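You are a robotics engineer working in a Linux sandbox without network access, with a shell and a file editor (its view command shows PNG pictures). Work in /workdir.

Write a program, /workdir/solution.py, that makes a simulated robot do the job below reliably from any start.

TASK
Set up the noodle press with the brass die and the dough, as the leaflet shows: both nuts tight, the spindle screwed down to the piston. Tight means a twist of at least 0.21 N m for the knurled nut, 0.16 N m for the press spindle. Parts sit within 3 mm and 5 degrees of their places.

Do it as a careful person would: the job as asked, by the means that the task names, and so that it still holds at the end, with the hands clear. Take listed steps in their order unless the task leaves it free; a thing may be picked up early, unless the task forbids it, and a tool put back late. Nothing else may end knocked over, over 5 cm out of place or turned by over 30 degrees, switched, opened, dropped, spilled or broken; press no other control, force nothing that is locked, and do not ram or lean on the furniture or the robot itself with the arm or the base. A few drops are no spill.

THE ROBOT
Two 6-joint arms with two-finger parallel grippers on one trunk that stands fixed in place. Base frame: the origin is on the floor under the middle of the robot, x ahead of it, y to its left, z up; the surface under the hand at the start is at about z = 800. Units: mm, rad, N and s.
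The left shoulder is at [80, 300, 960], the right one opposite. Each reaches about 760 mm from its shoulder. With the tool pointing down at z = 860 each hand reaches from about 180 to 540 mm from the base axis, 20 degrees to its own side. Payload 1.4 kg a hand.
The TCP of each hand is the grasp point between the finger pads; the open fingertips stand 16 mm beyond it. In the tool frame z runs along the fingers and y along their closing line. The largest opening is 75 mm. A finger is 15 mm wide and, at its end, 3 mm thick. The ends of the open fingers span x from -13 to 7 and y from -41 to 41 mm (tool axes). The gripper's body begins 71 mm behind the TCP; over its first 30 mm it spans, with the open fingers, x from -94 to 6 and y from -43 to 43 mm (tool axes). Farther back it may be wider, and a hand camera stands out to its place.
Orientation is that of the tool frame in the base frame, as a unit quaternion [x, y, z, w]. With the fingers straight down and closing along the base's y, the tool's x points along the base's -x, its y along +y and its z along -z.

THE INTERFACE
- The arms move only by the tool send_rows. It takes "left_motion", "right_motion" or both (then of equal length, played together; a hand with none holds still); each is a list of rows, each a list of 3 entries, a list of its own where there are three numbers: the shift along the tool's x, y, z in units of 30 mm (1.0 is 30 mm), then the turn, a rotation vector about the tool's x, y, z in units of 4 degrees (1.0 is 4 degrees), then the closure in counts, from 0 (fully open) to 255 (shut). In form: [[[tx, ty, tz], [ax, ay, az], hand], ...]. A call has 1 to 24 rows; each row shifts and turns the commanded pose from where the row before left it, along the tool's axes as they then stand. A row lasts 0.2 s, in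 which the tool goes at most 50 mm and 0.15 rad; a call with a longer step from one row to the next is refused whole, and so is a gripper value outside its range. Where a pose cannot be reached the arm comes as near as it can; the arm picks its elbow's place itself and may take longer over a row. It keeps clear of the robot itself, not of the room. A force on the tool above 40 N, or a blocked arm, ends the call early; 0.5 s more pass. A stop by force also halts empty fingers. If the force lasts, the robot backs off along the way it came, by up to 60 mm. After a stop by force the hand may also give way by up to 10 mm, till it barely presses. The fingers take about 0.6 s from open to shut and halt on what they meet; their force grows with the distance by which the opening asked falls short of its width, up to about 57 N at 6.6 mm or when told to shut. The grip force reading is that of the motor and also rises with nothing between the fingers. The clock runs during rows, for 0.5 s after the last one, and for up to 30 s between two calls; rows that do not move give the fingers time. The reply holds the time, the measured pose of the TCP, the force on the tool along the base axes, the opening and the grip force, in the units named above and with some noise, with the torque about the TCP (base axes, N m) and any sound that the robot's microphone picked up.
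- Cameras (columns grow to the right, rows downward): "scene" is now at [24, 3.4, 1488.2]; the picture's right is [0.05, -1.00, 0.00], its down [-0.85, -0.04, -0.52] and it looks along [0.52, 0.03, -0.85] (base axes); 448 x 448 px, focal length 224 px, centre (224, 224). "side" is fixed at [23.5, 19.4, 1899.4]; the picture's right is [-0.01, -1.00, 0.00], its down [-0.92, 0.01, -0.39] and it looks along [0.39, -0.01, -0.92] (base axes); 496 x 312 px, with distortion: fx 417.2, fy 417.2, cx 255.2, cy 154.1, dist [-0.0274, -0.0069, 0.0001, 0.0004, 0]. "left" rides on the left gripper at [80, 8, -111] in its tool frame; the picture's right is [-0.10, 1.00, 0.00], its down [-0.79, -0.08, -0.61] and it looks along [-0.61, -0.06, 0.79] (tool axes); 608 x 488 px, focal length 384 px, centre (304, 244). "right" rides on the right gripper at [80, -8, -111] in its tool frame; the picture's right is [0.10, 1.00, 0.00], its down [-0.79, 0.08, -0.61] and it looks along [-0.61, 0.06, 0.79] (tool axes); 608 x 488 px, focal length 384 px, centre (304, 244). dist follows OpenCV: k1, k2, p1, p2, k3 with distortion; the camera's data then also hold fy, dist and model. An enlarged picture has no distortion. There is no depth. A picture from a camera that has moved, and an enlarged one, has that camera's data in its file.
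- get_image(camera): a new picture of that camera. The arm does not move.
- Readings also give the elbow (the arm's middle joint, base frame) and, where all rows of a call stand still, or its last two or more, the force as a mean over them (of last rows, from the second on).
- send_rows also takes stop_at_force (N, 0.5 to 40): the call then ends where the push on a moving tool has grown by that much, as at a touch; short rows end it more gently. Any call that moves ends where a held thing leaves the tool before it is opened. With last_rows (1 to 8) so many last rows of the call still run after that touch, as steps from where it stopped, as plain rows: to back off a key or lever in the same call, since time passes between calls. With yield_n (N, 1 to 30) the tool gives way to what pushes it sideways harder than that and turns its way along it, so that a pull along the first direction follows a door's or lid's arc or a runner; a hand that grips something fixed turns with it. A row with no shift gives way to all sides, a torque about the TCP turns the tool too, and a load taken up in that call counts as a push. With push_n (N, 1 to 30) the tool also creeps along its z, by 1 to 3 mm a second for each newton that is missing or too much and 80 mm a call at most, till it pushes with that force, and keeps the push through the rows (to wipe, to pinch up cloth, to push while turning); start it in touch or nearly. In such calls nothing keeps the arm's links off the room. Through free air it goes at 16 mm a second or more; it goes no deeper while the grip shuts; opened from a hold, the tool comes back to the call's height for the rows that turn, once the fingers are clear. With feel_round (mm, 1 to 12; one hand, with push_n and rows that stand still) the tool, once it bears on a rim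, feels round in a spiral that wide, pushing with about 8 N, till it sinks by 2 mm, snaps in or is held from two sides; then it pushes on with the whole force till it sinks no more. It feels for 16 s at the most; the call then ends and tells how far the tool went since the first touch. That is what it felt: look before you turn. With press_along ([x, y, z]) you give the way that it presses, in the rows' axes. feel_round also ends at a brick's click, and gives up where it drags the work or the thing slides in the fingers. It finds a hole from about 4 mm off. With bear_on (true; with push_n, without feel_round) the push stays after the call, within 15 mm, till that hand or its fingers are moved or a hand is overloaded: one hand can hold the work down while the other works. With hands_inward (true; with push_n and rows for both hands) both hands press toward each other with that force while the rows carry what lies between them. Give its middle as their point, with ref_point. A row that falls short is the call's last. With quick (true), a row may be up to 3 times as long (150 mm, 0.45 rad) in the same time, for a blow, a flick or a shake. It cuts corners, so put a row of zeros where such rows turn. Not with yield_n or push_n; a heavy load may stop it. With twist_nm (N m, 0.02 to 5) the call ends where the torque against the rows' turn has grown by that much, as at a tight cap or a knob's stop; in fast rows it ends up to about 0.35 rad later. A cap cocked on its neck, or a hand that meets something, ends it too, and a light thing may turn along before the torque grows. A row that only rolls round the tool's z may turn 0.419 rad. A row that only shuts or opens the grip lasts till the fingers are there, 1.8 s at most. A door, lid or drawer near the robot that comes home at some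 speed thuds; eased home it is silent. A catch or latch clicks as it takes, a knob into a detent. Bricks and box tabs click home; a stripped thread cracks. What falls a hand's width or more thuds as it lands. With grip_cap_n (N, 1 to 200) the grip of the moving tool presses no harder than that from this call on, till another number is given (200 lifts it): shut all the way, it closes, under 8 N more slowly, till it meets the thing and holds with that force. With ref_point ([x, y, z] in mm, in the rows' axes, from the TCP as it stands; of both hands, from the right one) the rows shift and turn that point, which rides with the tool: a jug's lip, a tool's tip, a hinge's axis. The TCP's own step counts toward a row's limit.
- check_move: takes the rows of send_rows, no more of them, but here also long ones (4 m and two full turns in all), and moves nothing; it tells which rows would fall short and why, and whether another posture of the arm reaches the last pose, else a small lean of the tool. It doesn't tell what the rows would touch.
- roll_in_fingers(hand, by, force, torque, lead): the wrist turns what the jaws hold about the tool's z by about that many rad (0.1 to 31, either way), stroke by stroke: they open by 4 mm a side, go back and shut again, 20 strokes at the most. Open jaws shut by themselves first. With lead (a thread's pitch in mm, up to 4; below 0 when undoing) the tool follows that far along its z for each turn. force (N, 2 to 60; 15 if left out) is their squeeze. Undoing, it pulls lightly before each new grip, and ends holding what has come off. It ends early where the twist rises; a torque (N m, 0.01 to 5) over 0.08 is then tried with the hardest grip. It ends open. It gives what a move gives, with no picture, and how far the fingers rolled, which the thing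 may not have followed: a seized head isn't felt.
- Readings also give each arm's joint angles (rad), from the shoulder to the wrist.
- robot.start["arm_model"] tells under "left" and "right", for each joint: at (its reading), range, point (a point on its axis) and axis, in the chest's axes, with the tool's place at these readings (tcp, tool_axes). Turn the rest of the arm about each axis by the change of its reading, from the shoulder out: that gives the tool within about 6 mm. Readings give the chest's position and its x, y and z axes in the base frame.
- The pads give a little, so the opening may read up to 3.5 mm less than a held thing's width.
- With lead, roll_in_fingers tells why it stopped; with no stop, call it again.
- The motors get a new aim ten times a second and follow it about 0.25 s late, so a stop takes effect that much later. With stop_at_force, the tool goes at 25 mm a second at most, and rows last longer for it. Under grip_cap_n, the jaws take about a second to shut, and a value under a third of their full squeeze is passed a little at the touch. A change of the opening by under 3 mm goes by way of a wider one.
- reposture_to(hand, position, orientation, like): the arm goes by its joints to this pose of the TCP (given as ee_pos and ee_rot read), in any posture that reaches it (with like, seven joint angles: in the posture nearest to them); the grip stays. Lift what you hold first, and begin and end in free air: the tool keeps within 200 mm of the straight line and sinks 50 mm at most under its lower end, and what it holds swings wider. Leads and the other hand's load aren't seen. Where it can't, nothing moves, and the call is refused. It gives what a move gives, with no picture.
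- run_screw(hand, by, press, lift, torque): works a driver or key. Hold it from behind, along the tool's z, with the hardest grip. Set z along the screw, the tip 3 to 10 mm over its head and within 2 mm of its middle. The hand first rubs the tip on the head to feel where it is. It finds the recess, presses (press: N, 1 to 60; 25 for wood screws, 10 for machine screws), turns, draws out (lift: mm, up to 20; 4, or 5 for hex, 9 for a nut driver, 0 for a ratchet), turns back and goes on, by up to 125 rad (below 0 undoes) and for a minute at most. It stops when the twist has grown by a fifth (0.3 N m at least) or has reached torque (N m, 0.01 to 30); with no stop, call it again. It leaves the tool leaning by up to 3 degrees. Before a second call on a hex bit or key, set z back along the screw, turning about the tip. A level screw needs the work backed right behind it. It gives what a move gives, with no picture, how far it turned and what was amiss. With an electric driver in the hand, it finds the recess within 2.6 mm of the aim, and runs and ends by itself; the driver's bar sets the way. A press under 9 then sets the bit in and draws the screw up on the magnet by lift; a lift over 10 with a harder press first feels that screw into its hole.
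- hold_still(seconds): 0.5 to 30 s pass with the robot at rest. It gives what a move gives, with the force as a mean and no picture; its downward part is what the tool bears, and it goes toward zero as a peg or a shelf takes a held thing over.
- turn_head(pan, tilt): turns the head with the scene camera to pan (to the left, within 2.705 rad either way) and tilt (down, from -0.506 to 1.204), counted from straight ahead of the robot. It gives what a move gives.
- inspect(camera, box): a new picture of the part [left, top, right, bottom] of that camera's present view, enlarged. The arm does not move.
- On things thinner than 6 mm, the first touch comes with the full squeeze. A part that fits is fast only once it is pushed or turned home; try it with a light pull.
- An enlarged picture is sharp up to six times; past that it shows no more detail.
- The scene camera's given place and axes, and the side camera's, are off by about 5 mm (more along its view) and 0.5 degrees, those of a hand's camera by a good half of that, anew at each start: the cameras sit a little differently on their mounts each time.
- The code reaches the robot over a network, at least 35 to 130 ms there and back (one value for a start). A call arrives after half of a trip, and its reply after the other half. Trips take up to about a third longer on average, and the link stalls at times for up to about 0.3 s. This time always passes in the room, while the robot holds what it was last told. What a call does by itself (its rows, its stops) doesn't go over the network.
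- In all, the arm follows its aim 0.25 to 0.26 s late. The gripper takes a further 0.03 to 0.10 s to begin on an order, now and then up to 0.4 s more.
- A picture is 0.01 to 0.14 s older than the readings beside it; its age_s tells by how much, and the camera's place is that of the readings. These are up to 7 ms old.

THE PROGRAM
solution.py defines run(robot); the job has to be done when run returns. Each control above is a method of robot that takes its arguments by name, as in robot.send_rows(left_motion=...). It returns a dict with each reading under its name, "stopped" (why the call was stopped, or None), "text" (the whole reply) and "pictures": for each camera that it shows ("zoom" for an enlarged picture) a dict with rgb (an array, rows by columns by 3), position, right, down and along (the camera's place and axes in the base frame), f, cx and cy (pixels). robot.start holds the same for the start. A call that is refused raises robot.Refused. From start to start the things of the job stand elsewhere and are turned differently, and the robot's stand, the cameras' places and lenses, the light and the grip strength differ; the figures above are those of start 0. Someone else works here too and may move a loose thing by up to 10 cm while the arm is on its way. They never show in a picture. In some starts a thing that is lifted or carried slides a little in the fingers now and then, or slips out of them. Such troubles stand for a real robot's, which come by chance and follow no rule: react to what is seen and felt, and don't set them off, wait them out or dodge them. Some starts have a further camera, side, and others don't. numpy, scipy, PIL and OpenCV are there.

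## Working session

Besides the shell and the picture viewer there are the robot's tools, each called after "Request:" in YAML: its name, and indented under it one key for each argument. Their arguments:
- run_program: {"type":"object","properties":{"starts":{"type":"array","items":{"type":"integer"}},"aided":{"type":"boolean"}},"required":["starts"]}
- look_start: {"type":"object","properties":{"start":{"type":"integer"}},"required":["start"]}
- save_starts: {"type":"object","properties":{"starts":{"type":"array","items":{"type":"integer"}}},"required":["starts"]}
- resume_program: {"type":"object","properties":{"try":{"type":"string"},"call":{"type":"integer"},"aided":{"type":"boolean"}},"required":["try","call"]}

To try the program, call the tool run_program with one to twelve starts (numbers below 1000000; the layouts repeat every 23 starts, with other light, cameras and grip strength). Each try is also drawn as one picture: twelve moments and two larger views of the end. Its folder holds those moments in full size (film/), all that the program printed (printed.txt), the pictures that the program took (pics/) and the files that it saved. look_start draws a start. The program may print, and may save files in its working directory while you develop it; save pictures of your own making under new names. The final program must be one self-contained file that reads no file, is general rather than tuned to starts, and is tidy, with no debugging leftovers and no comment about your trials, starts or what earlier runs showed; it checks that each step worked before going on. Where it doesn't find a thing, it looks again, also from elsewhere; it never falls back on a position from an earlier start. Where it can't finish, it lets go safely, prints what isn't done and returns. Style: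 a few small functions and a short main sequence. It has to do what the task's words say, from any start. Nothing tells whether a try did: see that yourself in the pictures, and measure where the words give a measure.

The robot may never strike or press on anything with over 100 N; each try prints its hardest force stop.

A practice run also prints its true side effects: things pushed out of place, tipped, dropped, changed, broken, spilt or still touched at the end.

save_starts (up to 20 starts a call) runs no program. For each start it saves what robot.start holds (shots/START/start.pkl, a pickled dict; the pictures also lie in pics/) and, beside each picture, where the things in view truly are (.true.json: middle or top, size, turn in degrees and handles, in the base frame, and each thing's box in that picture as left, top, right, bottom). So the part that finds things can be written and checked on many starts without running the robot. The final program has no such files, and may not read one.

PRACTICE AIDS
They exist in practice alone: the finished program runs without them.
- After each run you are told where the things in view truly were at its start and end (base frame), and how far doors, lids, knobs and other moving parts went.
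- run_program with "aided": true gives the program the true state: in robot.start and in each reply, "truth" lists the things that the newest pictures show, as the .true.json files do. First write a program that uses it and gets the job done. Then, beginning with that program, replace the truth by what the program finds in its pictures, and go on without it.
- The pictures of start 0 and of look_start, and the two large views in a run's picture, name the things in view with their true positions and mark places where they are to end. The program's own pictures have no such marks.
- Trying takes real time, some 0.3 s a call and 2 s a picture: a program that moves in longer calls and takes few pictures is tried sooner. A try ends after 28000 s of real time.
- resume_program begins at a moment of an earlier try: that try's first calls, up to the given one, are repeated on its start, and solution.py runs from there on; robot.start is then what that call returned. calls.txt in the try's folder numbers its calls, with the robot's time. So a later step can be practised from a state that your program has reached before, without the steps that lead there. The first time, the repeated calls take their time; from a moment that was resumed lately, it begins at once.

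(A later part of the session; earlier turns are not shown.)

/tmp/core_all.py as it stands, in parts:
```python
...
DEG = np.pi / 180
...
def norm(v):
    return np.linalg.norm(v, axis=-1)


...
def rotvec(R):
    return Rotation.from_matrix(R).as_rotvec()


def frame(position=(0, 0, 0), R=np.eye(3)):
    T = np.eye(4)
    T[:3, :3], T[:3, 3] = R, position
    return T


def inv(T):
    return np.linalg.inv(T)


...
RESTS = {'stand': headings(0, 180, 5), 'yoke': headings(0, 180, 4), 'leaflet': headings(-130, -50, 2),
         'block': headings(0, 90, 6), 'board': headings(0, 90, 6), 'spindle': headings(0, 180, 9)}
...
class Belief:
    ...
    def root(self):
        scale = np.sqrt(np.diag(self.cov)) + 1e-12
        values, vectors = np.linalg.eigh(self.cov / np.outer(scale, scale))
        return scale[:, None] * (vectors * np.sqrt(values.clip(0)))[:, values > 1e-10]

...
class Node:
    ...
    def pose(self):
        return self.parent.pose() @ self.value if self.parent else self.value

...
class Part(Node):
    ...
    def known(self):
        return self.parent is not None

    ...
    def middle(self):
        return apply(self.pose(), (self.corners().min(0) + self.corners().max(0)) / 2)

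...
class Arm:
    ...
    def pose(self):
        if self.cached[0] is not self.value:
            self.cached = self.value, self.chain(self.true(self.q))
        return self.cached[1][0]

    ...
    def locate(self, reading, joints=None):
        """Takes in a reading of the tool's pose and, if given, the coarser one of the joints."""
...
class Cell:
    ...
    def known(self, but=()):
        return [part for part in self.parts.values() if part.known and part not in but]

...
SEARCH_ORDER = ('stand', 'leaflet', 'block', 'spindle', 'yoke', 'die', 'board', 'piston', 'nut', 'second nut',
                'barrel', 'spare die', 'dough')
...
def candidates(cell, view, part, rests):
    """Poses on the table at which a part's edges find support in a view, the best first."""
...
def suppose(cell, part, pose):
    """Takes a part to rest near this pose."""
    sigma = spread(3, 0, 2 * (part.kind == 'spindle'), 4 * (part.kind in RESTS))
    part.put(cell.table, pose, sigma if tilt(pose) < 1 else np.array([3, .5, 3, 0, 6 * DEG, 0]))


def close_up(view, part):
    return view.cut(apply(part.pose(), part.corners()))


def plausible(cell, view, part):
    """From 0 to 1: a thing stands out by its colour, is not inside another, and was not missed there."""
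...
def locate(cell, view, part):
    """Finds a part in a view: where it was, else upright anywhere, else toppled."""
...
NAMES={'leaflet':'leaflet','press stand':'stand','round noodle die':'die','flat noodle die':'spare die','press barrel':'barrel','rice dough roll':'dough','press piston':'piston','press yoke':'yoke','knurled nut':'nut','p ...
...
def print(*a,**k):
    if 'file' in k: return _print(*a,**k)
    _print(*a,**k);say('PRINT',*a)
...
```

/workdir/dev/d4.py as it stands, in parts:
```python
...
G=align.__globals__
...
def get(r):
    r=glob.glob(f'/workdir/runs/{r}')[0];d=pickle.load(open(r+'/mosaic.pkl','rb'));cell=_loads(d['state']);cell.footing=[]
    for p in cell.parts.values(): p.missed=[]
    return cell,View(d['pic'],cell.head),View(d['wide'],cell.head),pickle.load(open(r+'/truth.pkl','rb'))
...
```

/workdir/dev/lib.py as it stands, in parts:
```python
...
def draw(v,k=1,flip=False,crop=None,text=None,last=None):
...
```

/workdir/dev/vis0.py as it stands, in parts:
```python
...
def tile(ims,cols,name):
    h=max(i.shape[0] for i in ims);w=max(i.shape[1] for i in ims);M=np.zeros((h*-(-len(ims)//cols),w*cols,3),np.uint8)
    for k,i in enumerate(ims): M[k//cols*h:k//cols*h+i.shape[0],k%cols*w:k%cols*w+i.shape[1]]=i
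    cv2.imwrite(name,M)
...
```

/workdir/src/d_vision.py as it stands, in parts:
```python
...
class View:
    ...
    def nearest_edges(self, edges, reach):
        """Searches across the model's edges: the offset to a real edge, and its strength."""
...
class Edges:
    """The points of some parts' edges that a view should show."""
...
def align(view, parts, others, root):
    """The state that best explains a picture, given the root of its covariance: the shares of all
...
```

```bash
cd /workdir; cat dev/tail.py dev/m8.py dev/m9.py dev/d4.py dev/d5.py dev/lib.py lg.sh; ls runs | tail -40
```

```text
# ================================================================ DEV
_print=print
import pickle,sys,types,time,base64,zlib,io,traceback
np.set_printoptions(precision=2,suppress=True,linewidth=170)
_LOG=[];_TXT=open('log.txt','w');_N=[0];_ST={}
def say(*a):
    print('%5.0f #%d'%(_ST.get('t',0),_N[0]),*a,file=_TXT,flush=True)
class Spy:
    def __init__(s,r): s._r=r; s.start=r.start; s.Refused=r.Refused
    def __getattr__(s,n):
        f=getattr(s._r,n)
        def g(**k):
            r=f(**k);_N[0]+=1;_ST['t']=r.get('time_s',_ST.get('t',0));_ST['reply']=r
            if 'push_n' in k or 'twist_nm' in k: _ST['felt']=[l for l in r['text'].split('\n') if not l.startswith(('left_','right_','time_s','chest','head'))]
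            if r.get('truth'): _ST['truth']=r['truth']
            if r.get('pictures'): _ST['pic']=list(r['pictures'].values())[0]
            if r.get('stopped'): say('STOP',r['stopped'][:70])
            if 'heard' in r or 'sound' in r: say('SOUND',r.get('heard'),r.get('sound'))
            elif any(w in r.get('text','') for w in ('thud','click','crack')): say('TEXT',[l for l in r['text'].split('\n') if any(w in l for w in ('thud','click','crack'))])
            return r
        return g
class _P(pickle.Pickler):
    def persistent_id(s,o):
        if isinstance(o,Spy): return 'robot'
        if isinstance(o,(type,types.FunctionType)) and globals().get(o.__name__) is o and o.__module__==Spy.__module__: return o.__name__
class _U(pickle.Unpickler):
    def persistent_load(s,i): return s.robot if i=='robot' else globals()[i]
    def find_class(s,m,n):
        if n=='_make': return _make
        return super().find_class(m,n)
def _make(c): return object.__new__(c)
def _reduce(s,o):
    if isinstance(o,(Cell,Belief,Node,Arm,Solid)): return _make,(type(o),),o.__dict__
    return NotImplemented
_P.reducer_override=_reduce
def _dumps(o):
    sys.modules.setdefault(_make.__module__,types.ModuleType(_make.__module__))._make=_make
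    b=io.BytesIO();p=_P(b);pid=p.persistent_id;p.dump(o);return b.getvalue()
_P.persistent_id=lambda s,o,f=_P.persistent_id: None if o is _make else f(s,o)
def _loads(b,robot=None):
    u=_U(io.BytesIO(b));u.robot=robot;return u.load()
def checkpoint(cell,tag):
    cell.lenses={k:dict(f=v['f'],rgb=np.zeros(v['rgb'].shape[:2]+(0,))) for k,v in cell.lenses.items()}
    open(f'ck_{tag}.pkl','wb').write(_dumps((cell,_N[0])));say('CHECKPOINT',tag)
def _draw(v,text,flip):
    im=np.ascontiguousarray(v.rgb[...,::-1])
    if hasattr(v,'last'):
        for u,w in zip(v.last[0].pixel,v.last[1]): cv2.circle(im,tuple(int(x) for x in u*8),6,(0,255,255) if w>.3 else (0,0,255),-1,cv2.LINE_AA,3)
    if flip: im=np.ascontiguousarray(im[::-1,::-1])
    cv2.putText(im,text,(3,14),0,.5,(255,0,255),1,cv2.LINE_AA);return im
def _last(v):
    v.wide=False
    if v.tries:
        v.last=min(v.tries[-2:],key=lambda t:abs(t[1].mean()-v.result[0]));v.wide=len(v.tries)>1 and v.last is v.tries[-1]
    v.tries=[]
_match=Cell.match
def _m(self,view,parts,*A,**K):
    if _ST.get('quiet'): q=_match(self,view,parts,*A,**K);view.tries=[];return q
    rel=lambda:[apply(inv(view.camera.pose()),p.pose()[:3,3]) for p in parts]
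    state=_dumps(self) if _ST.get('keep') else None
    a=rel();q=_match(self,view,parts,*A,**K);_last(view);b=rel();names='+'.join(p.name for p in parts)
    cam=getattr(view.camera.parent,'name','scene');k=len(_LOG)
    say('  fit',k,cam[0],'f%d'%view.f,parts[0].name+'+'*(len(parts)>1),'q %.2f own %.2f'%view.result[:2],'z %.1f'%(norm(view.last[2]) if hasattr(view,'last') else -1)+'W'*view.wide,*[np.round(y-x,1) for x,y in zip(a[:2],b)],*view.result[3:])
    cv2.imwrite('f%03d.jpg'%k,_draw(view,f'{k} {parts[0].name} {q:.2f}',cam!='scene'))
    _LOG.append(1)
    if state: pickle.dump(dict(state=state,pic=dict(rgb=view.rgb,f=view.f,cx=view.centre[0]+.5,cy=view.centre[1]+.5),cam=cam,parts=[p.name for p in parts]),open('s%03d.pkl'%k,'wb'))
    return q
Cell.match=_m
_line=Arm.line_up
def _s(self,tool,point,tol):
    n=_N[0];a=self.offset(tool,point)[0];_line(self,tool,point,tol)
    say('  line_up',_N[0]-n,a.round(1),'->',self.offset(tool,point)[0].round(1))
Arm.line_up=_s
_lower=lower
def lower(arm,tool,*a):
    n=_N[0];_lower(arm,tool,*a);say('  lower',_N[0]-n,(apply(arm.pose(),TIP)-apply(tool,TIP)).round(1))
NAMES={'leaflet':'leaflet','press stand':'stand','round noodle die':'die','flat noodle die':'spare die','press barrel':'barrel','rice dough roll':'dough','press piston':'piston','press yoke':'yoke','knurled nut':'nut','press spindle':'spindle','spindle block':'block','dough board':'board'}
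def from_truth(cell):
    cell.view()
    for t in {(t['name'],t['name']=='knurled nut' and tuple(t['centre'])):t for t in cell.robot.start.get('truth',[])+_ST['truth']}.values():
        n=NAMES.get(t['name'])
        if not n: continue
        cell.footing.append(t['centre'][:2])
        if n=='nut' and cell.parts[n].known: n='second nut'
        cell.parts[n].put(cell.table,frame((*t['centre'][:2],t['foot_top_z'][0]))@turned(t['yaw']*DEG),spread(4,0 if t['foot_top_z'][0]<802 else .7,2*(n=='spindle'),2 if n in('stand','yoke','spindle','block','board') else 0))
def run(robot):
    try: dev(Spy(robot))
    except Exception: say(traceback.format_exc());print('EXC')

_send=Arm.send
def _sd(self,aims,**k):
    r=_send(self,aims,**k)
    with open('joints.txt','a') as f: print(_N[0],self.side,*self.solve(self.aim,self.q)[0][0].round(4),*self.q.round(4),*self.force,*self.torque,file=f)
    return r
Arm.send=_sd
_grip=Arm.grip
def _g(self,o,*a,**k):
    _grip(self,o,*a,**k);say('  grip',o,'->',self.opening,_ST['reply'][self.name+'_gripper_force'],'F',self.force)
Arm.grip=_g
def truth(cell,*names):
    if 'truth' not in _ST: return
    cell.view();say('TRUTH',*[(t['name'][-5:],t['centre'][:2],t.get('yaw'),t.get('tilt'),t.get('foot_top_z')[0]) for t in _ST.get('truth',[]) if NAMES.get(t['name']) in names])

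def print(*a,**k):
    if 'file' in k: return _print(*a,**k)
    _print(*a,**k);say('PRINT',*a)
def wrap(name,before=None,after=None):
    f=globals()[name]
    def g(*a,**k):
        if before: before(*a,**k)
        r=f(*a,**k)
        if after: after(r,*a,**k)
        return r
    globals()[name]=g
def _off(cell,part):
    s=seat_of(cell,part);return (inv(s.pose(0))@part.pose())[:3,3].round(1),'tilt %.1f'%(tilt(part.pose())/DEG)
wrap('swing',after=lambda r,arm,poses,**k:'twist_nm' in k and say('  swing',len(poses),'did',round(r[1]/DEG),'M %.2f'%arm.torque[2],'STOP' if r[0] else ''))
wrap('strain',after=lambda r,arm,*a:say('STRAIN %.2f after %.0f'%(r[0],r[1]/DEG),arm.opening))
wrap('plan_strokes',after=lambda r,*a:say('STROKES',r[0].name,np.array(r[1:])/DEG))
wrap('plan_moves',after=lambda r,cell,part,goal:say('PLAN',part.name,*['%.2f %s %d'%(m.merit,m.arm.name,round(180-tilt(m.hold)/DEG)) for m in r],r[0].goal[:3,3].round() if len(r)>1 else ''))
wrap('in_place',after=lambda r,cell,part:part.parent is cell.parts['stand'] and say('PLACE',part.name,r,*_off(cell,part)))
wrap('install',before=lambda cell,part:checkpoint(cell,'%s_%d'%(part.name.replace(' ','_'),_N[0])),after=lambda r,cell,part:(say('DONE',part.name,*_off(cell,part)),truth(cell,part.kind)))
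wrap('hover',after=lambda r,cell,arm,part,seat:(say('HOVER',*_off(cell,part)),truth(cell,part.kind) if part.kind in THREADS else 0))
_rise=Arm.rise
def _r(s,h,*a,**k):
    z=s.pose()[2,3];r=_rise(s,h,*a,**k)
    if k.get('free') is False: say('  rise %.1f did %.1f'%(h,s.pose()[2,3]-z),s.force)
    return r
Arm.rise=_r
wrap('note_on_thread',before=lambda part,seat,level,angle:say('  level %.2f'%level))
wrap('put_aside',before=lambda cell,arm:say('ASIDE',arm.held.name))
wrap('look_around',before=lambda cell,part:say('LOOK AROUND',part.name))
_survey=survey;_mosaic=Cell.mosaic;_search=search
def _mo(self):
    v=_mosaic(self);pic=lambda v:dict(rgb=v.rgb,f=v.f,cx=v.centre[0]+.5,cy=v.centre[1]+.5);k=_ST['mo']=_ST.get('mo',-1)+1
    cv2.imwrite('mosaic%d.jpg'%k,v.rgb[...,::-1])
    if not k: pickle.dump(dict(state=_dumps(self),pic=pic(v),wide=pic(self.view())),open('mosaic.pkl','wb'))
    return v
Cell.mosaic=_mo
def search(cell,view,part,rests):
    r=_search(cell,view,part,rests);_ST.setdefault('found',[]).append('%s %d %s'%(part.name,r[0]*100,r[1][:2,3].round().astype(int)));return r
def survey(cell):
    _ST['quiet']=1;_ST['found']=[];t=time.process_time()
    try: _survey(cell)
    finally: _ST['quiet']=0;say('SURVEY %.0fs'%(time.process_time()-t),*_ST['found'],'unknown',[p.name for p in cell.parts.values() if not p.known])
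def dev(robot): _run(robot)
_sv=survey
def survey(cell):
    try: _sv(cell)
    except Failed as e: say('SURVEY FAILED',e)
    cell.view();T=_ST.get('truth',[]);bad=[]
    if not _ST['mo']: pickle.dump(T,open('truth.pkl','wb'))
    for p in cell.parts.values():
        if p.parent not in (None,cell.table): continue
        ts=[t for t in T if NAMES.get(t['name'])==p.kind and t['foot_top_z'][0]<850]
        if p.kind=='nut':
            o=cell.parts['second nut' if p.name=='nut' else 'nut']
            if o.parent is cell.table: ts=[t for t in ts if norm(o.middle()[:2]-t['centre'][:2])>15]
        if not ts: continue
        t=min(ts,key=lambda t:norm(p.middle()[:2]-t['centre'][:2]));err=norm(p.middle()[:2]-t['centre'][:2])
        dy=(heading(p.pose())/DEG-t['yaw']+90)%180-90 if p.kind in('stand','yoke','spindle','leaflet') else 0
        if not p.known or err>(35 if p.kind=='leaflet' else 20) or abs(dy)>10 or (tilt(p.pose())>1)!=(t.get('tilt',0)>45):
            say('FIX',p.name,p.known,err.round(),round(dy),t['centre']);cell.absent.discard(p.kind)
            P=frame((*t['centre'][:2],t['foot_top_z'][0]))
            suppose(cell,p,P@(turned(t['yaw']*DEG) if t.get('tilt',0)<45 else turned(t['yaw']%180*DEG)@lying(21,24)));p.loosen(spread(4,0))
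def dev(robot): _run(robot)
from lib import *
import builtins
G=align.__globals__
_pl=plausible
def get(r):
    r=glob.glob(f'/workdir/runs/{r}')[0];d=pickle.load(open(r+'/mosaic.pkl','rb'));cell=_loads(d['state']);cell.footing=[]
    for p in cell.parts.values(): p.missed=[]
    return cell,View(d['pic'],cell.head),View(d['wide'],cell.head),pickle.load(open(r+'/truth.pkl','rb'))
def run_one(r):
    cell,v,w,T=get(r);out=[];t0=time.time();log={};_al=align
    def al(v,p,*a):
        x=_al(v,p,*a);log.setdefault(p[0].name,[]).append((x[1]*W[0],p[0].middle(),C[0]));return x
    _se=_search;W=[0];C=[0]
    def pl(cell,view,part): view.tries=[0];W[0]=_pl(cell,view,part);C[0]=view.tries[-1];return W[0]
    G['plausible']=pl
    def se(*a):
        G['align']=al;x=_se(*a);G['align']=_al;return x
    G['search']=se;cell.mosaic=lambda:v;cell.view=lambda:w;cell.park=lambda a:0
    _survey(cell)
    for n in SEARCH_ORDER:
        p=cell.parts[n];ts=[t['centre'][:2] for t in T if NAMES.get(t['name'])==p.kind]
        err=lambda P:min([norm(P[:2]-t) for t in ts]+[999])<(45 if n=='leaflet' else 27)
        good=max([(q,c) for q,P,c in log.get(n,[]) if err(P)]+[(0,0)]);bad=max([(q,c) for q,P,c in log.get(n,[]) if not err(P)]+[(0,0)])
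        out.append('%s%s%d/%d'%(n[:3],' ' if p.known and err(p.middle()) else '!!' if p.known else '??',good[0]*100,bad[0]*100)+('c%d'%(good[1]*100) if good[1]<.6 else ''))
    builtins.print(r[-2:],'%.0fs'%(time.time()-t0),*out,flush=True)
if __name__=='__main__':
    for r in sys.argv[1:]: run_one(r)
from d4 import *
ims=[]
for r in sorted(glob.glob('/workdir/runs/022*/mosaic.pkl')):
    cell,v,w,T=get(r.split('/')[3]);col=[]
    for n in sys.argv[1:]:
        t=[t for t in T if NAMES.get(t['name'])==n][0];p=cell.parts[n];suppose(cell,p,frame((*t['centre'][:2],800))@turned(t['yaw']*DEG))
        if n==sys.argv[1]:
            s=cell.parts['stand'];u=[t for t in T if 'stand' in t['name']][0];s.put(cell.table,frame((*u['centre'][:2],800))@turned(u['yaw']*DEG),spread(.5,0,0,.5));fit(v,[s])
        c=np.clip(v.project(p.middle()).round().astype(int),48,v.size-49);k=View(dict(rgb=v.rgb[c[1]-48:c[1]+48,c[0]-48:c[0]+48],f=v.f,cx=v.centre[0]+.5-c[0]+48,cy=v.centre[1]+.5-c[1]+48),cell.head)
        q=align(k,[p],[],cell.belief.root())[1];k.last=k.tries[-1] if k.tries else (Edges(v,[p]),[],0)
        col+=[draw(k,2,text='%.2f'%q),cv2.resize(np.uint8(255*k.colours[p.solids[0].colour])[...,None].repeat(3,2),None,fx=2,fy=2)][:1+(n=='die')]
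    ims.append(np.vstack(col))
cv2.imwrite('/workdir/v/a.png',np.hstack(ims))
import glob,pickle,os,sys
sys.path.insert(0,'/workdir/dev')
_src=''.join(open(f).read() for f in sorted(glob.glob('/workdir/src/[a-z]_*.py')))
_t=open('/workdir/dev/tail.py').read().replace("open('log.txt','w')","sys.stdout").replace("Cell.match=_m\n","")
open('/tmp/core_all.py','w').write(_src+_t)
exec(compile(_src+_t,'/tmp/core_all.py','exec'))
from vis0 import tile
def draw(v,k=1,flip=False,crop=None,text=None,last=None):
    im=cv2.resize(np.ascontiguousarray(v.rgb[...,::-1]),None,fx=k,fy=k,interpolation=cv2.INTER_CUBIC)
    for e,m,_ in (last or ([v.last] if hasattr(v,'last') else [])):
        for u,w in zip(e.pixel,m): cv2.circle(im,tuple(int(x) for x in ((u+.5)*k-.5)*8),7,(0,255,255) if w>.3 else (0,0,255),-1,cv2.LINE_AA,3)
    if crop: im=im[int(crop[1]*k):int(crop[3]*k),int(crop[0]*k):int(crop[2]*k)]
    if flip: im=im[::-1,::-1]
    im=np.ascontiguousarray(im)
    if text: cv2.putText(im,text,(3,12),0,.45,(255,0,255),1,cv2.LINE_AA)
    return im
def load(run,k):
    d=pickle.load(open(glob.glob(f'/workdir/runs/{run}*/s{k:03d}.pkl')[0],'rb'));cell=_loads(d['state'])
    cam=cell.head if d['cam']=='scene' else cell.arms[d['cam']=='right'].camera
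    return cell,View(d['pic'],cam),[cell.parts[n] for n in d['parts']]
class Fake:
    def __init__(s,start): s.start=start
def shape_fit(shots,kind,build,g,free,sched=(14,10,7,5,4,3,3,3),out='/workdir/v/a.png',cols=3,k=1,tiltsig=.3):
    "shots: list of (cell,view,part); part pose is free in each"
    g=dict(g)
    for it,reach in enumerate(sched):
        H=np.eye(len(free))*.5;b=np.zeros(len(free));keep=[]
        for cell,v,p in shots:
            SHAPES[kind]=build(g);E=Edges(v,[p],cell.known(but=[p])+cell.arms);E.colour[:]='any'
            off,st=v.nearest_edges(E,reach);w=st/(1+(off/(.3*reach))**2)**2;v.last=E,w,0
            T=p.pose();Jp=(E.normal[:,:,None]*E.jacobian(v)).sum(1)[:,p.slots]
            eye=apply(inv(T),v.camera.pose()[:3,3]);pts=lambda g:np.vstack([e[:,:3] for s in build(g) for e in s.edges(eye)])
            P0=pts(g);loc=apply(inv(T),E.point);idx=norm(loc[:,None]-P0).argmin(1);Jg=[]
            for n in free:
                P1=pts({**g,n:g[n]+1e-4});Jg.append(((v.project(apply(T,P1[idx]))-E.pixel)*E.normal).sum(1)/1e-4 if len(P1)==len(P0) else 0*w)
            Jg=np.array(Jg).T.reshape(len(w),-1)*(it>0);p.acc=getattr(p,'acc',np.zeros(6))
            pw=1/spread(5,5,tiltsig,3)**2*4
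            A=np.linalg.inv(Jp.T@(w[:,None]*Jp)+np.diag(pw));B=Jp.T@(w[:,None]*Jg);c=Jp.T@(w*off)-pw*p.acc
            H+=Jg.T@(w[:,None]*Jg)-B.T@A@B;b+=Jg.T@(w*off)-B.T@A@c;keep.append((A,B,c))
        dg=np.linalg.solve(H,b)
        for (cell,v,p),(A,B,c) in zip(shots,keep): d=A@(c-B@dg);p.acc=p.acc+d;p.value=p.changed(p.value,d)
        for n,d in zip(free,dg): g[n]+=d
    print(kind,{n:round(float(g[n]),2) for n in g},[round(float(v.last[1].mean()),2) for _,v,_ in shots])
    return g,[draw(v,k,flip=True) for _,v,_ in shots]
__all__=[k for k in globals() if not k.startswith('__')]
#!/bin/bash
# lg.sh runprefix start [grep -v pattern]
sed 's/\. / /g; s/\.\]/]/g; s/  */ /g; s/\[ /[/g; s/ \]/]/g; s/\(\.[0-9][0-9]\)[0-9]*/\1/g' runs/$1*_start$2/log.txt | grep -v -E "${3:-^$}" | cut -c1-${W:-200}
006_start2
007_start0
008_start12
008_start2
009_start12
010_start12
010_start2
011_start12
012_start12
013_start12
013_start2
014_start12
014_start16
014_start18
014_start7
015_start18
016_start0
017_start12
017_start16
017_start18
017_start7
018_start12
018_start16
018_start18
018_start7
019_start1
019_start12
019_start3
019_start6
020_start1
021_start12
022_start23
022_start25
022_start27
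022_start28
022_start30
022_start32
022_start33
022_start34
022_start36
```

```bash
cd /workdir/dev; (timeout 500 python3 d4.py 022_start32 022_start27 > /tmp/d4a.txt 2>&1 &) ; timeout 500 python3 d4.py 022_start30 022_start34 > /tmp/d4b.txt 2>&1; sleep 10; cat /tmp/d4a.txt /tmp/d4b.txt; cd ..; python3 -c "
import cv2
im=cv2.imread('runs/022_start32/mosaic0.jpg');print(im.shape)"
```

```text
32 152s sta 47/13 lea!!0/56c0 blo 36/21 spi 41/40 yok 50/14 die 39/10 boa 42/31c31 pis 40/0 nut 66/16 sec 58/19 bar!!30/34 spa??29/20 dou 55/31
27 104s sta 66/15 lea!!0/54c0 blo!!0/52c0 spi 62/31 yok 58/8 die??31/17 boa 33/27c46 pis 58/0 nut 77/37 sec 53/36 bar 52/54 spa 58/42 dou 74/29
30 128s sta 55/9 lea!!0/55c0 blo!!0/42c0 spi 51/46 yok 58/19 die 49/23 boa!!34/43c41 pis 54/3 nut 64/20 sec 65/21 bar 42/37 spa 43/23 dou 80/23
34 130s sta 71/44 lea!!0/54c0 blo 46/17 spi 50/37 yok 68/11 die 35/12 boa!!35/42 pis 56/0 nut 75/21 sec 45/20 bar 59/25 spa 54/20 dou 67/23
(896, 1792, 3)
```

View /workdir/runs/022_start32/mosaic0.jpg

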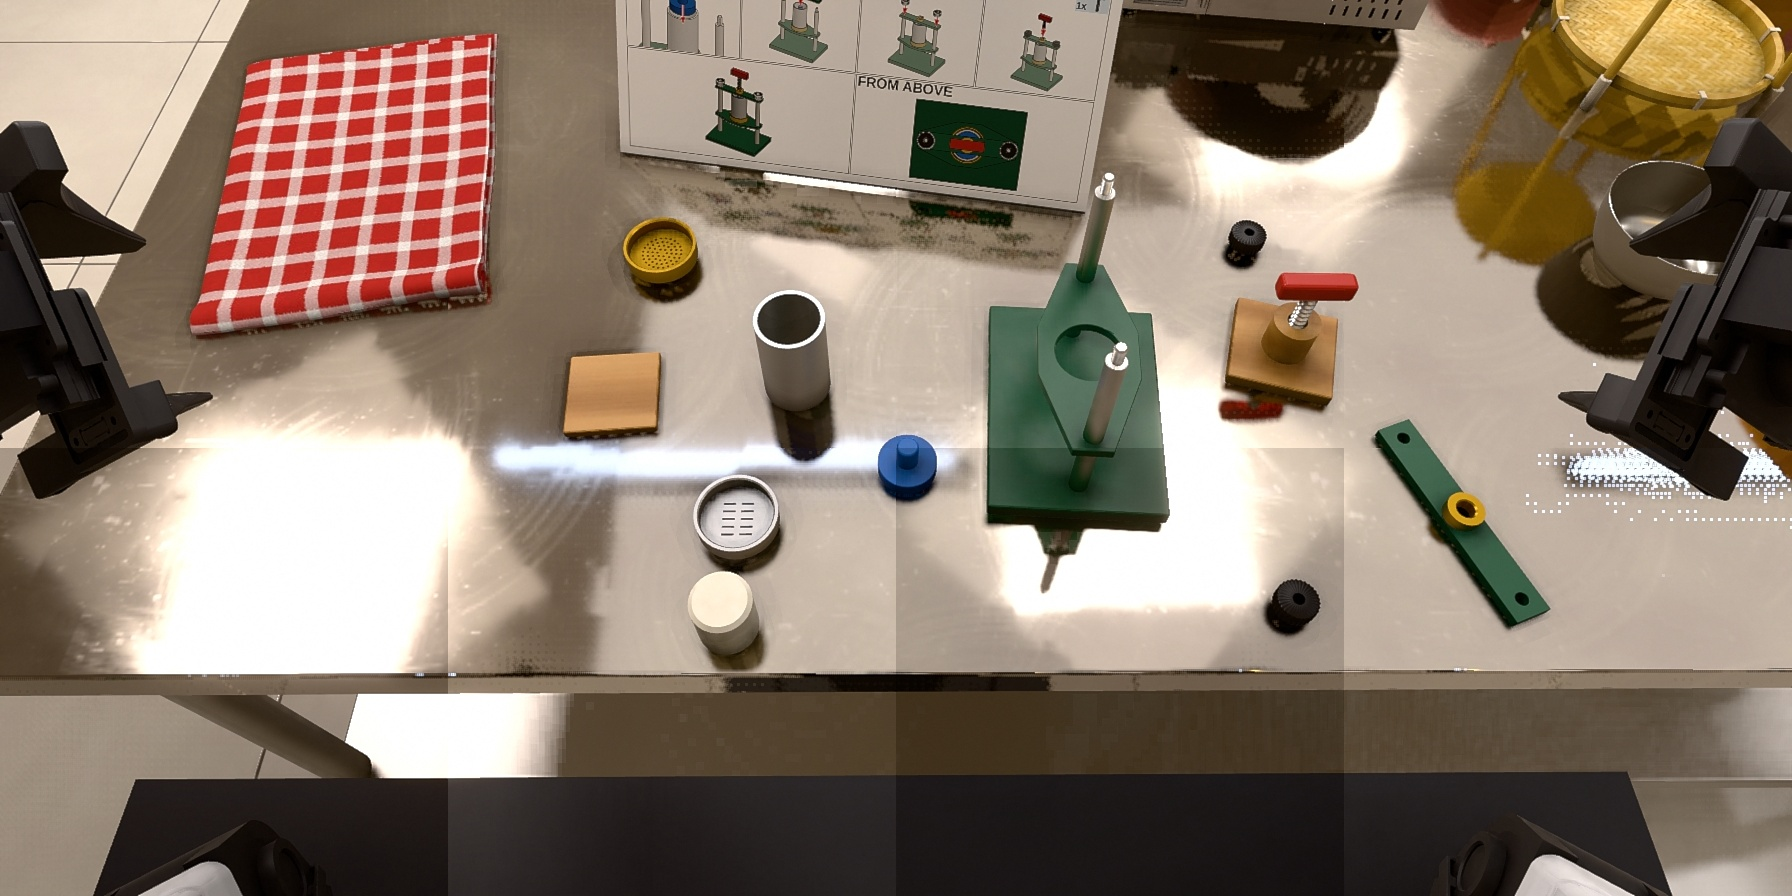

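```bash
cd /workdir/dev; cat > d6.py <<'E'
from d4 import *
cell,v,w,T=get(sys.argv[1])
G['search']=_search
cell.mosaic=lambda:v;cell.view=lambda:w;cell.park=lambda a:0
h0=cell.head.value.copy()
for n in SEARCH_ORDER:
    p=cell.parts[n];r=locate(cell,w if n=='leaflet' else v,p)
    d=inv(h0)@cell.head.value
    builtins.print(n,r,round(p.share,2),p.middle().round(),'head',d[:3,3].round(1),(rotvec(d[:3,:3])/DEG).round(2),cell.table.pose()[2,3].round(1),[t['centre'] for t in T if NAMES.get(t['name'])==p.kind],flush=True)
L=[]
for p in cell.known():
    if p.name=='trunk': continue
    e=Edges(v,[p],cell.known(but=[p]));o,s=v.nearest_edges(e,3);L.append((e,s/(1+o**2)**2,0))
cv2.imwrite('/workdir/v/a.png',draw(v,1.5,last=L,crop=(500,150,1600,700)))
E
python3 d6.py 022_start32
```

```text
Traceback (most recent call last):
  File "/workdir/dev/d6.py", line 3, in <module>
    G['search']=_search
                ^^^^^^^
NameError: name '_search' is not defined. Did you mean: 'search'?
```

View /workdir/v/a.png

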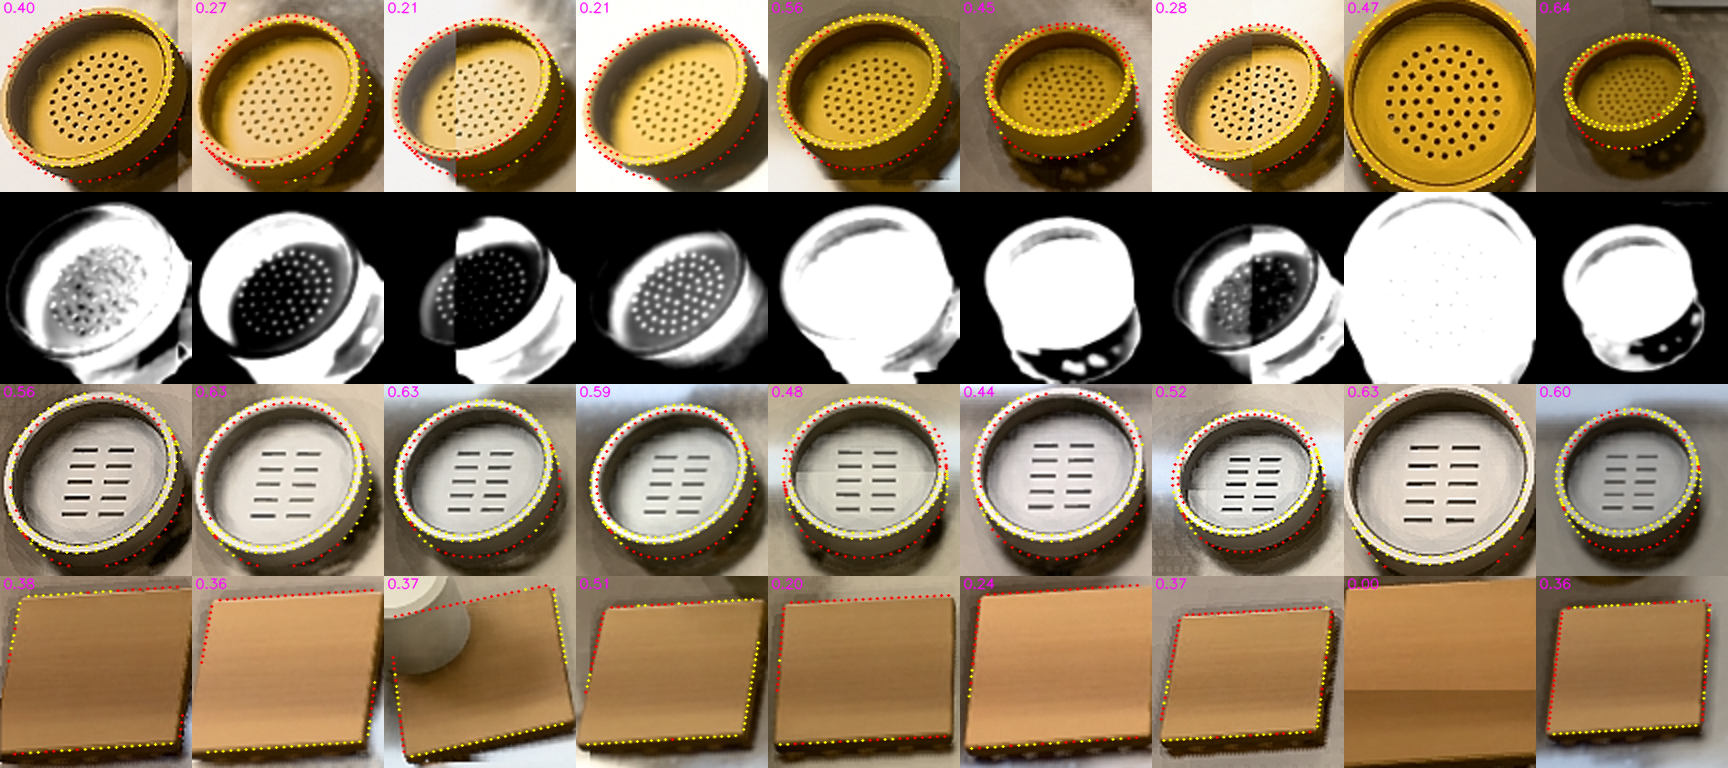

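```bash
cd /workdir/dev; sed -i "s/^G\['search'\]=_search/G['search']=G['_search']/" d6.py; python3 d6.py 022_start32
```

```text
stand True 0.47 [ 442. -133.  895.] head [-2.2  2.2 -4.3] [ 0.23  0.15 -0.22] 799.9 [[442.0, -144.0, 895.0]]
leaflet True 0.56 [771.  28. 932.] head [-2.   2.6 -4.6] [ 0.23  0.14 -0.24] 800.0 []
block True 0.37 [ 498. -303.  822.] head [-2.2  3.  -5.2] [ 0.23  0.15 -0.23] 800.0 [[498.0, -316.0, 822.0]]
spindle True 0.41 [ 497. -303.  853.] head [-2.2  3.  -5.6] [ 0.23  0.15 -0.23] 799.9 [[498.0, -316.0, 854.0]]
yoke True 0.5 [ 354. -401.  809.] head [-3.2  3.1 -5.4] [ 0.23  0.19 -0.17] 800.0 [[352.0, -414.0, 809.0]]
die True 0.4 [591. 196. 810.] head [-3.   3.2 -5.5] [ 0.23  0.18 -0.18] 800.0 [[596.0, 187.0, 810.0]]
board True 0.43 [456. 216. 804.] head [-2.8  3.4 -5.6] [ 0.24  0.17 -0.21] 800.0 [[460.0, 210.0, 804.0]]
piston True 0.4 [393.  -7. 817.] head [-3.   3.5 -5.9] [ 0.24  0.17 -0.2 ] 800.0 [[395.0, -17.0, 817.0]]
nut True 0.66 [ 287. -270.  808.] head [-2.9  3.5 -5.9] [ 0.24  0.17 -0.21] 800.0 [[611.0, -308.0, 808.0], [286.0, -280.0, 808.0]]
second nut True 0.58 [ 610. -294.  808.] head [-2.8  3.4 -5.9] [ 0.24  0.16 -0.23] 800.0 [[611.0, -308.0, 808.0], [286.0, -280.0, 808.0]]
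barrel True 0.34 [ 416. -108.  842.] head [-2.9  3.7 -6.3] [ 0.24  0.16 -0.21] 800.0 [[472.0, 68.0, 842.0]]
spare die False 0.29 [341. 111.  10.] head [-2.9  3.7 -6.3] [ 0.24  0.16 -0.21] 800.0 [[350.0, 105.0, 810.0]]
dough True 0.55 [272. 114. 824.] head [-3.   3.6 -6.4] [ 0.23  0.17 -0.21] 799.9 [[274.0, 106.0, 824.0]]
```

View /workdir/v/a.png

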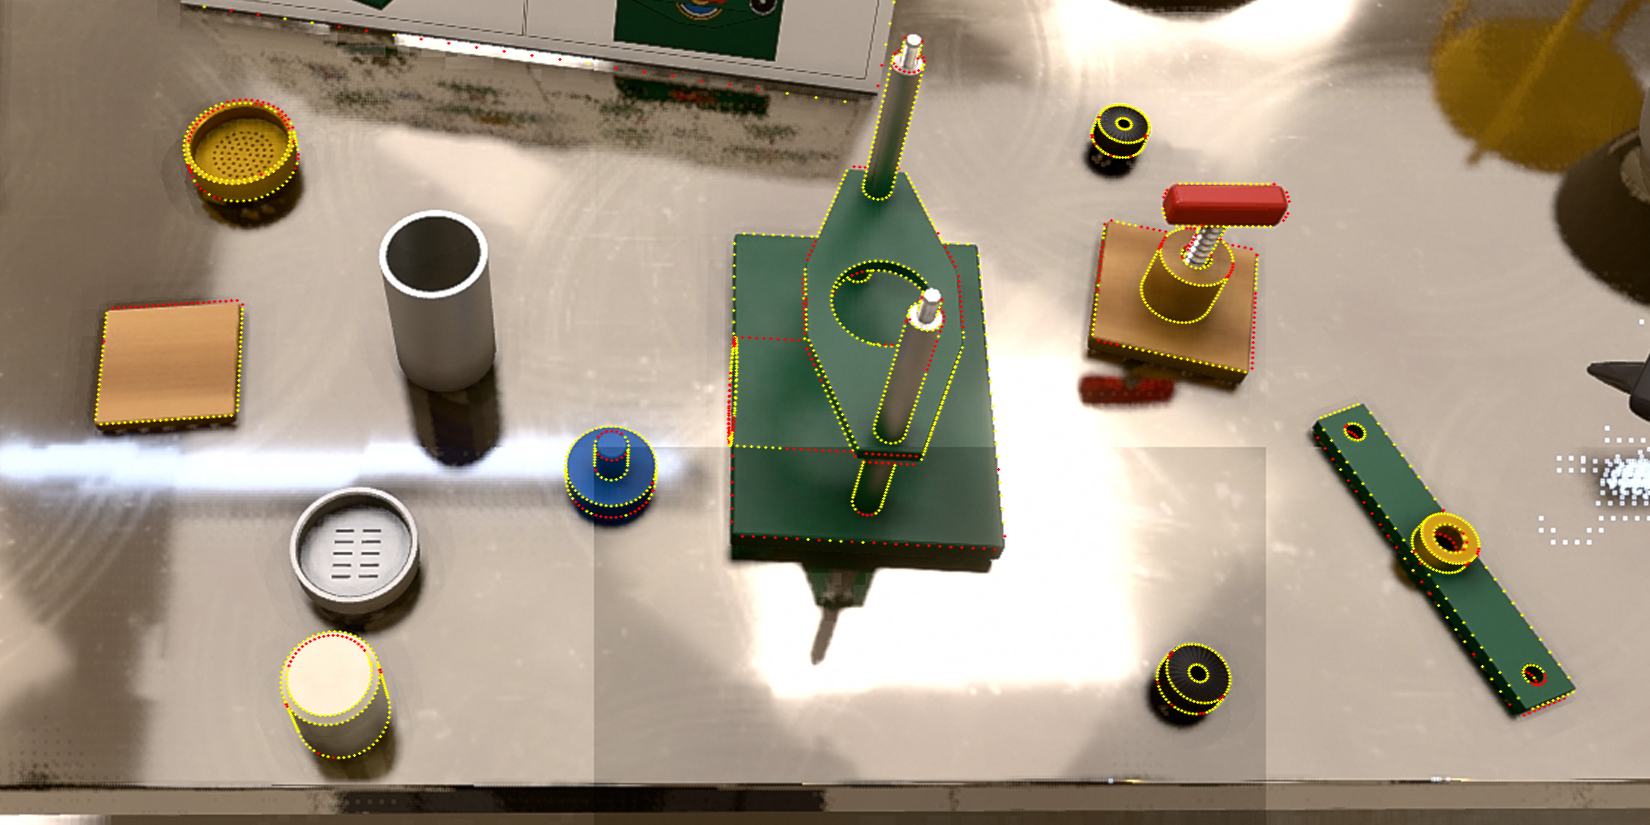

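```bash
cd /workdir/dev; cat > d7.py <<'E'
from d4 import *
cell,v,w,T=get(sys.argv[1])
G['search']=G['_search']
locate(cell,v,cell.parts['stand'])
ims=[]
for n in sys.argv[2:]:
    p=cell.parts[n];builtins.print(n,[t['centre'] for t in T if NAMES.get(t['name'])==p.kind])
    tried=[]
    for pose in candidates(cell,v.half,p,RESTS.get(p.kind,[frame()]))[:400]:
        if len(tried)<6 and all(norm(pose[:3,3]-o[:3,3])>15 for o in tried):
            suppose(cell,p,pose);tried.append(pose);k=close_up(v,p);wgt=plausible(cell,v,p)
            r=align(k,[p],cell.known(but=[p])+cell.arms,cell.belief.root())
            builtins.print(pose[:3,3].round(),round(wgt,2),round(r[1],2),r[2][p.slots].round(1) if r[2] is not None else None)
            if k.tries: k.last=k.tries[-1];ims.append(cv2.resize(draw(k,2,text='%.2f'%r[1]),(280,300)))
    p.parent=None
cv2.imwrite('/workdir/v/a.png',tile(ims,6))
E
python3 d7.py 022_start32 barrel 'spare die'
```

```text
barrel [[472.0, 68.0, 842.0]]
[470.  78. 800.] 1.0 0.32 [-0.3 -0.5 -0.  -0.   0.   0. ]
[533. 177. 800.] 1.0 0.28 [ 1.3  0.   0.   0.  -0.   0. ]
[317. 102. 800.] 1.0 0.24 [-0.2 -0.5 -0.  -0.   0.   0. ]
[713. 489. 800.] 1.0 0.16 [-0.3 -0.2 -0.  -0.   0.   0. ]
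[ 431. -132.  816.] 1.0 0.25 [-0.5  1.5  0.   0.  -0.   0. ]
[728. 399. 800.] 1.0 0.15 [-0.   0.5  0.   0.  -0.   0. ]
spare die [[350.0, 105.0, 810.0]]
[590. 195. 800.] 1.0 0.4 [ 0.8  0.4 -0.   0.  -0.   0. ]
[347. 111. 800.] 1.0 0.29 [ 0.8  0.7 -0.   0.  -0.   0. ]
[515.  84. 800.] 1.0 0.17 [ 0.4 -0.2  0.  -0.   0.   0. ]
[ 482. -309.  800.] 1.0 0.14 [-1.9  1.3 -0.   0.  -0.  -0. ]
[572. 366. 800.] 1.0 0.21 [ 1.4  0.4 -0.   0.  -0.   0. ]
[764. 435. 800.] 1.0 0.14 [ 0.8  0.2 -0.   0.  -0.   0. ]Traceback (most recent call last):
  File "/workdir/dev/d7.py", line 16, in <module>
    cv2.imwrite('/workdir/v/a.png',tile(ims,6))
                                   ~~~~^^^^^^^
TypeError: tile() missing 1 required positional argument: 'name'
```

View /workdir/v/a.png

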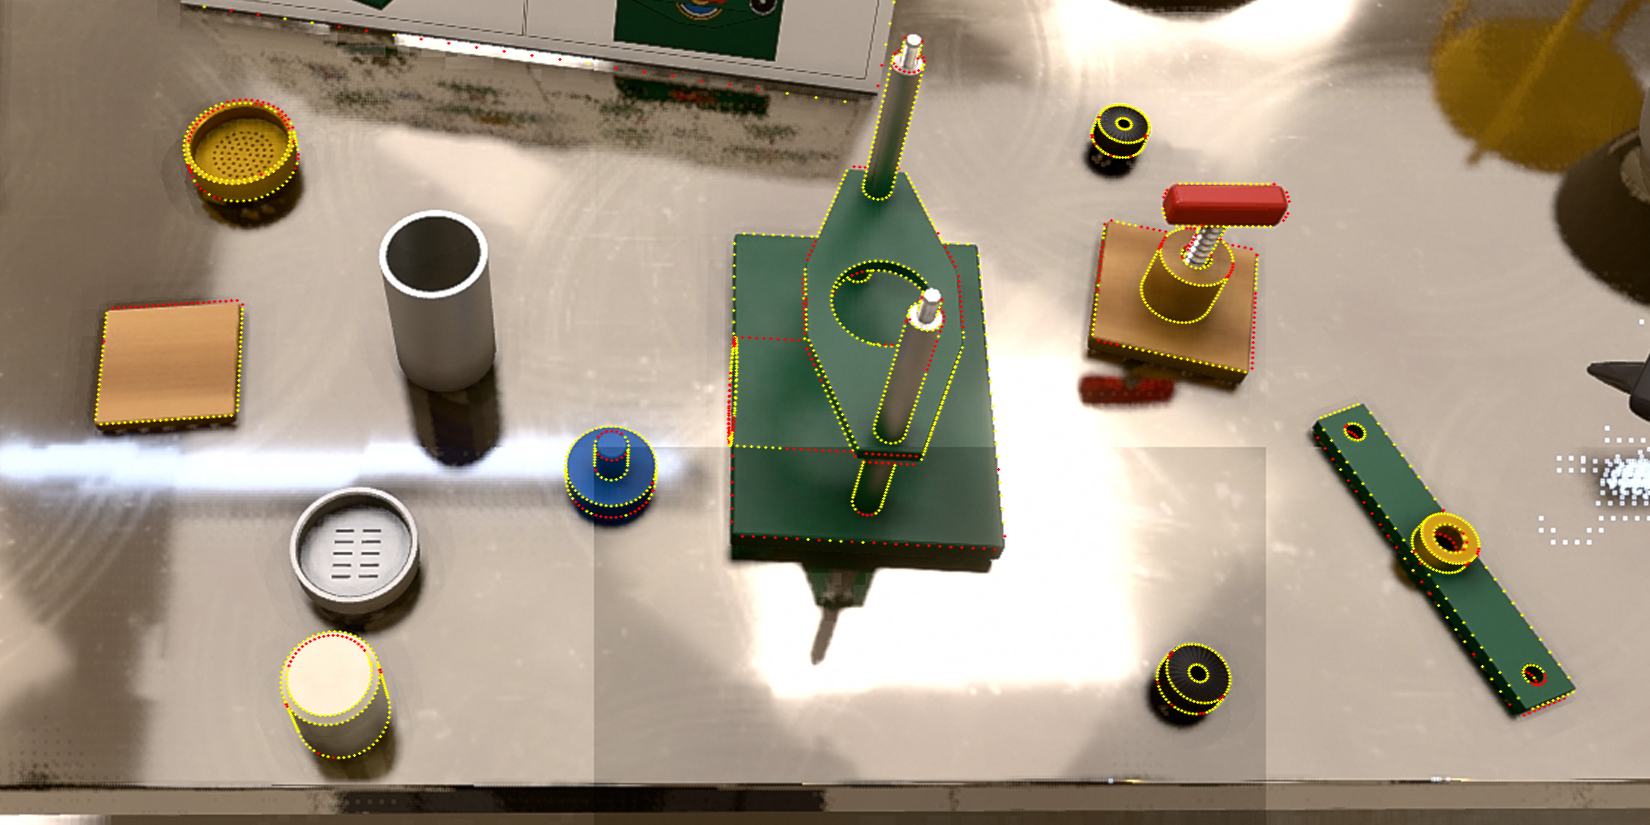

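```bash
cd /workdir/dev; sed -i "s#^cv2.imwrite.*#cv2.imwrite('/workdir/v/a.png',np.vstack([np.hstack(ims[i:i+6]) for i in range(0,len(ims)-5,6)]))#" d7.py; python3 d7.py 022_start32 barrel 'spare die' >/dev/null
```

```text
(no output)
```

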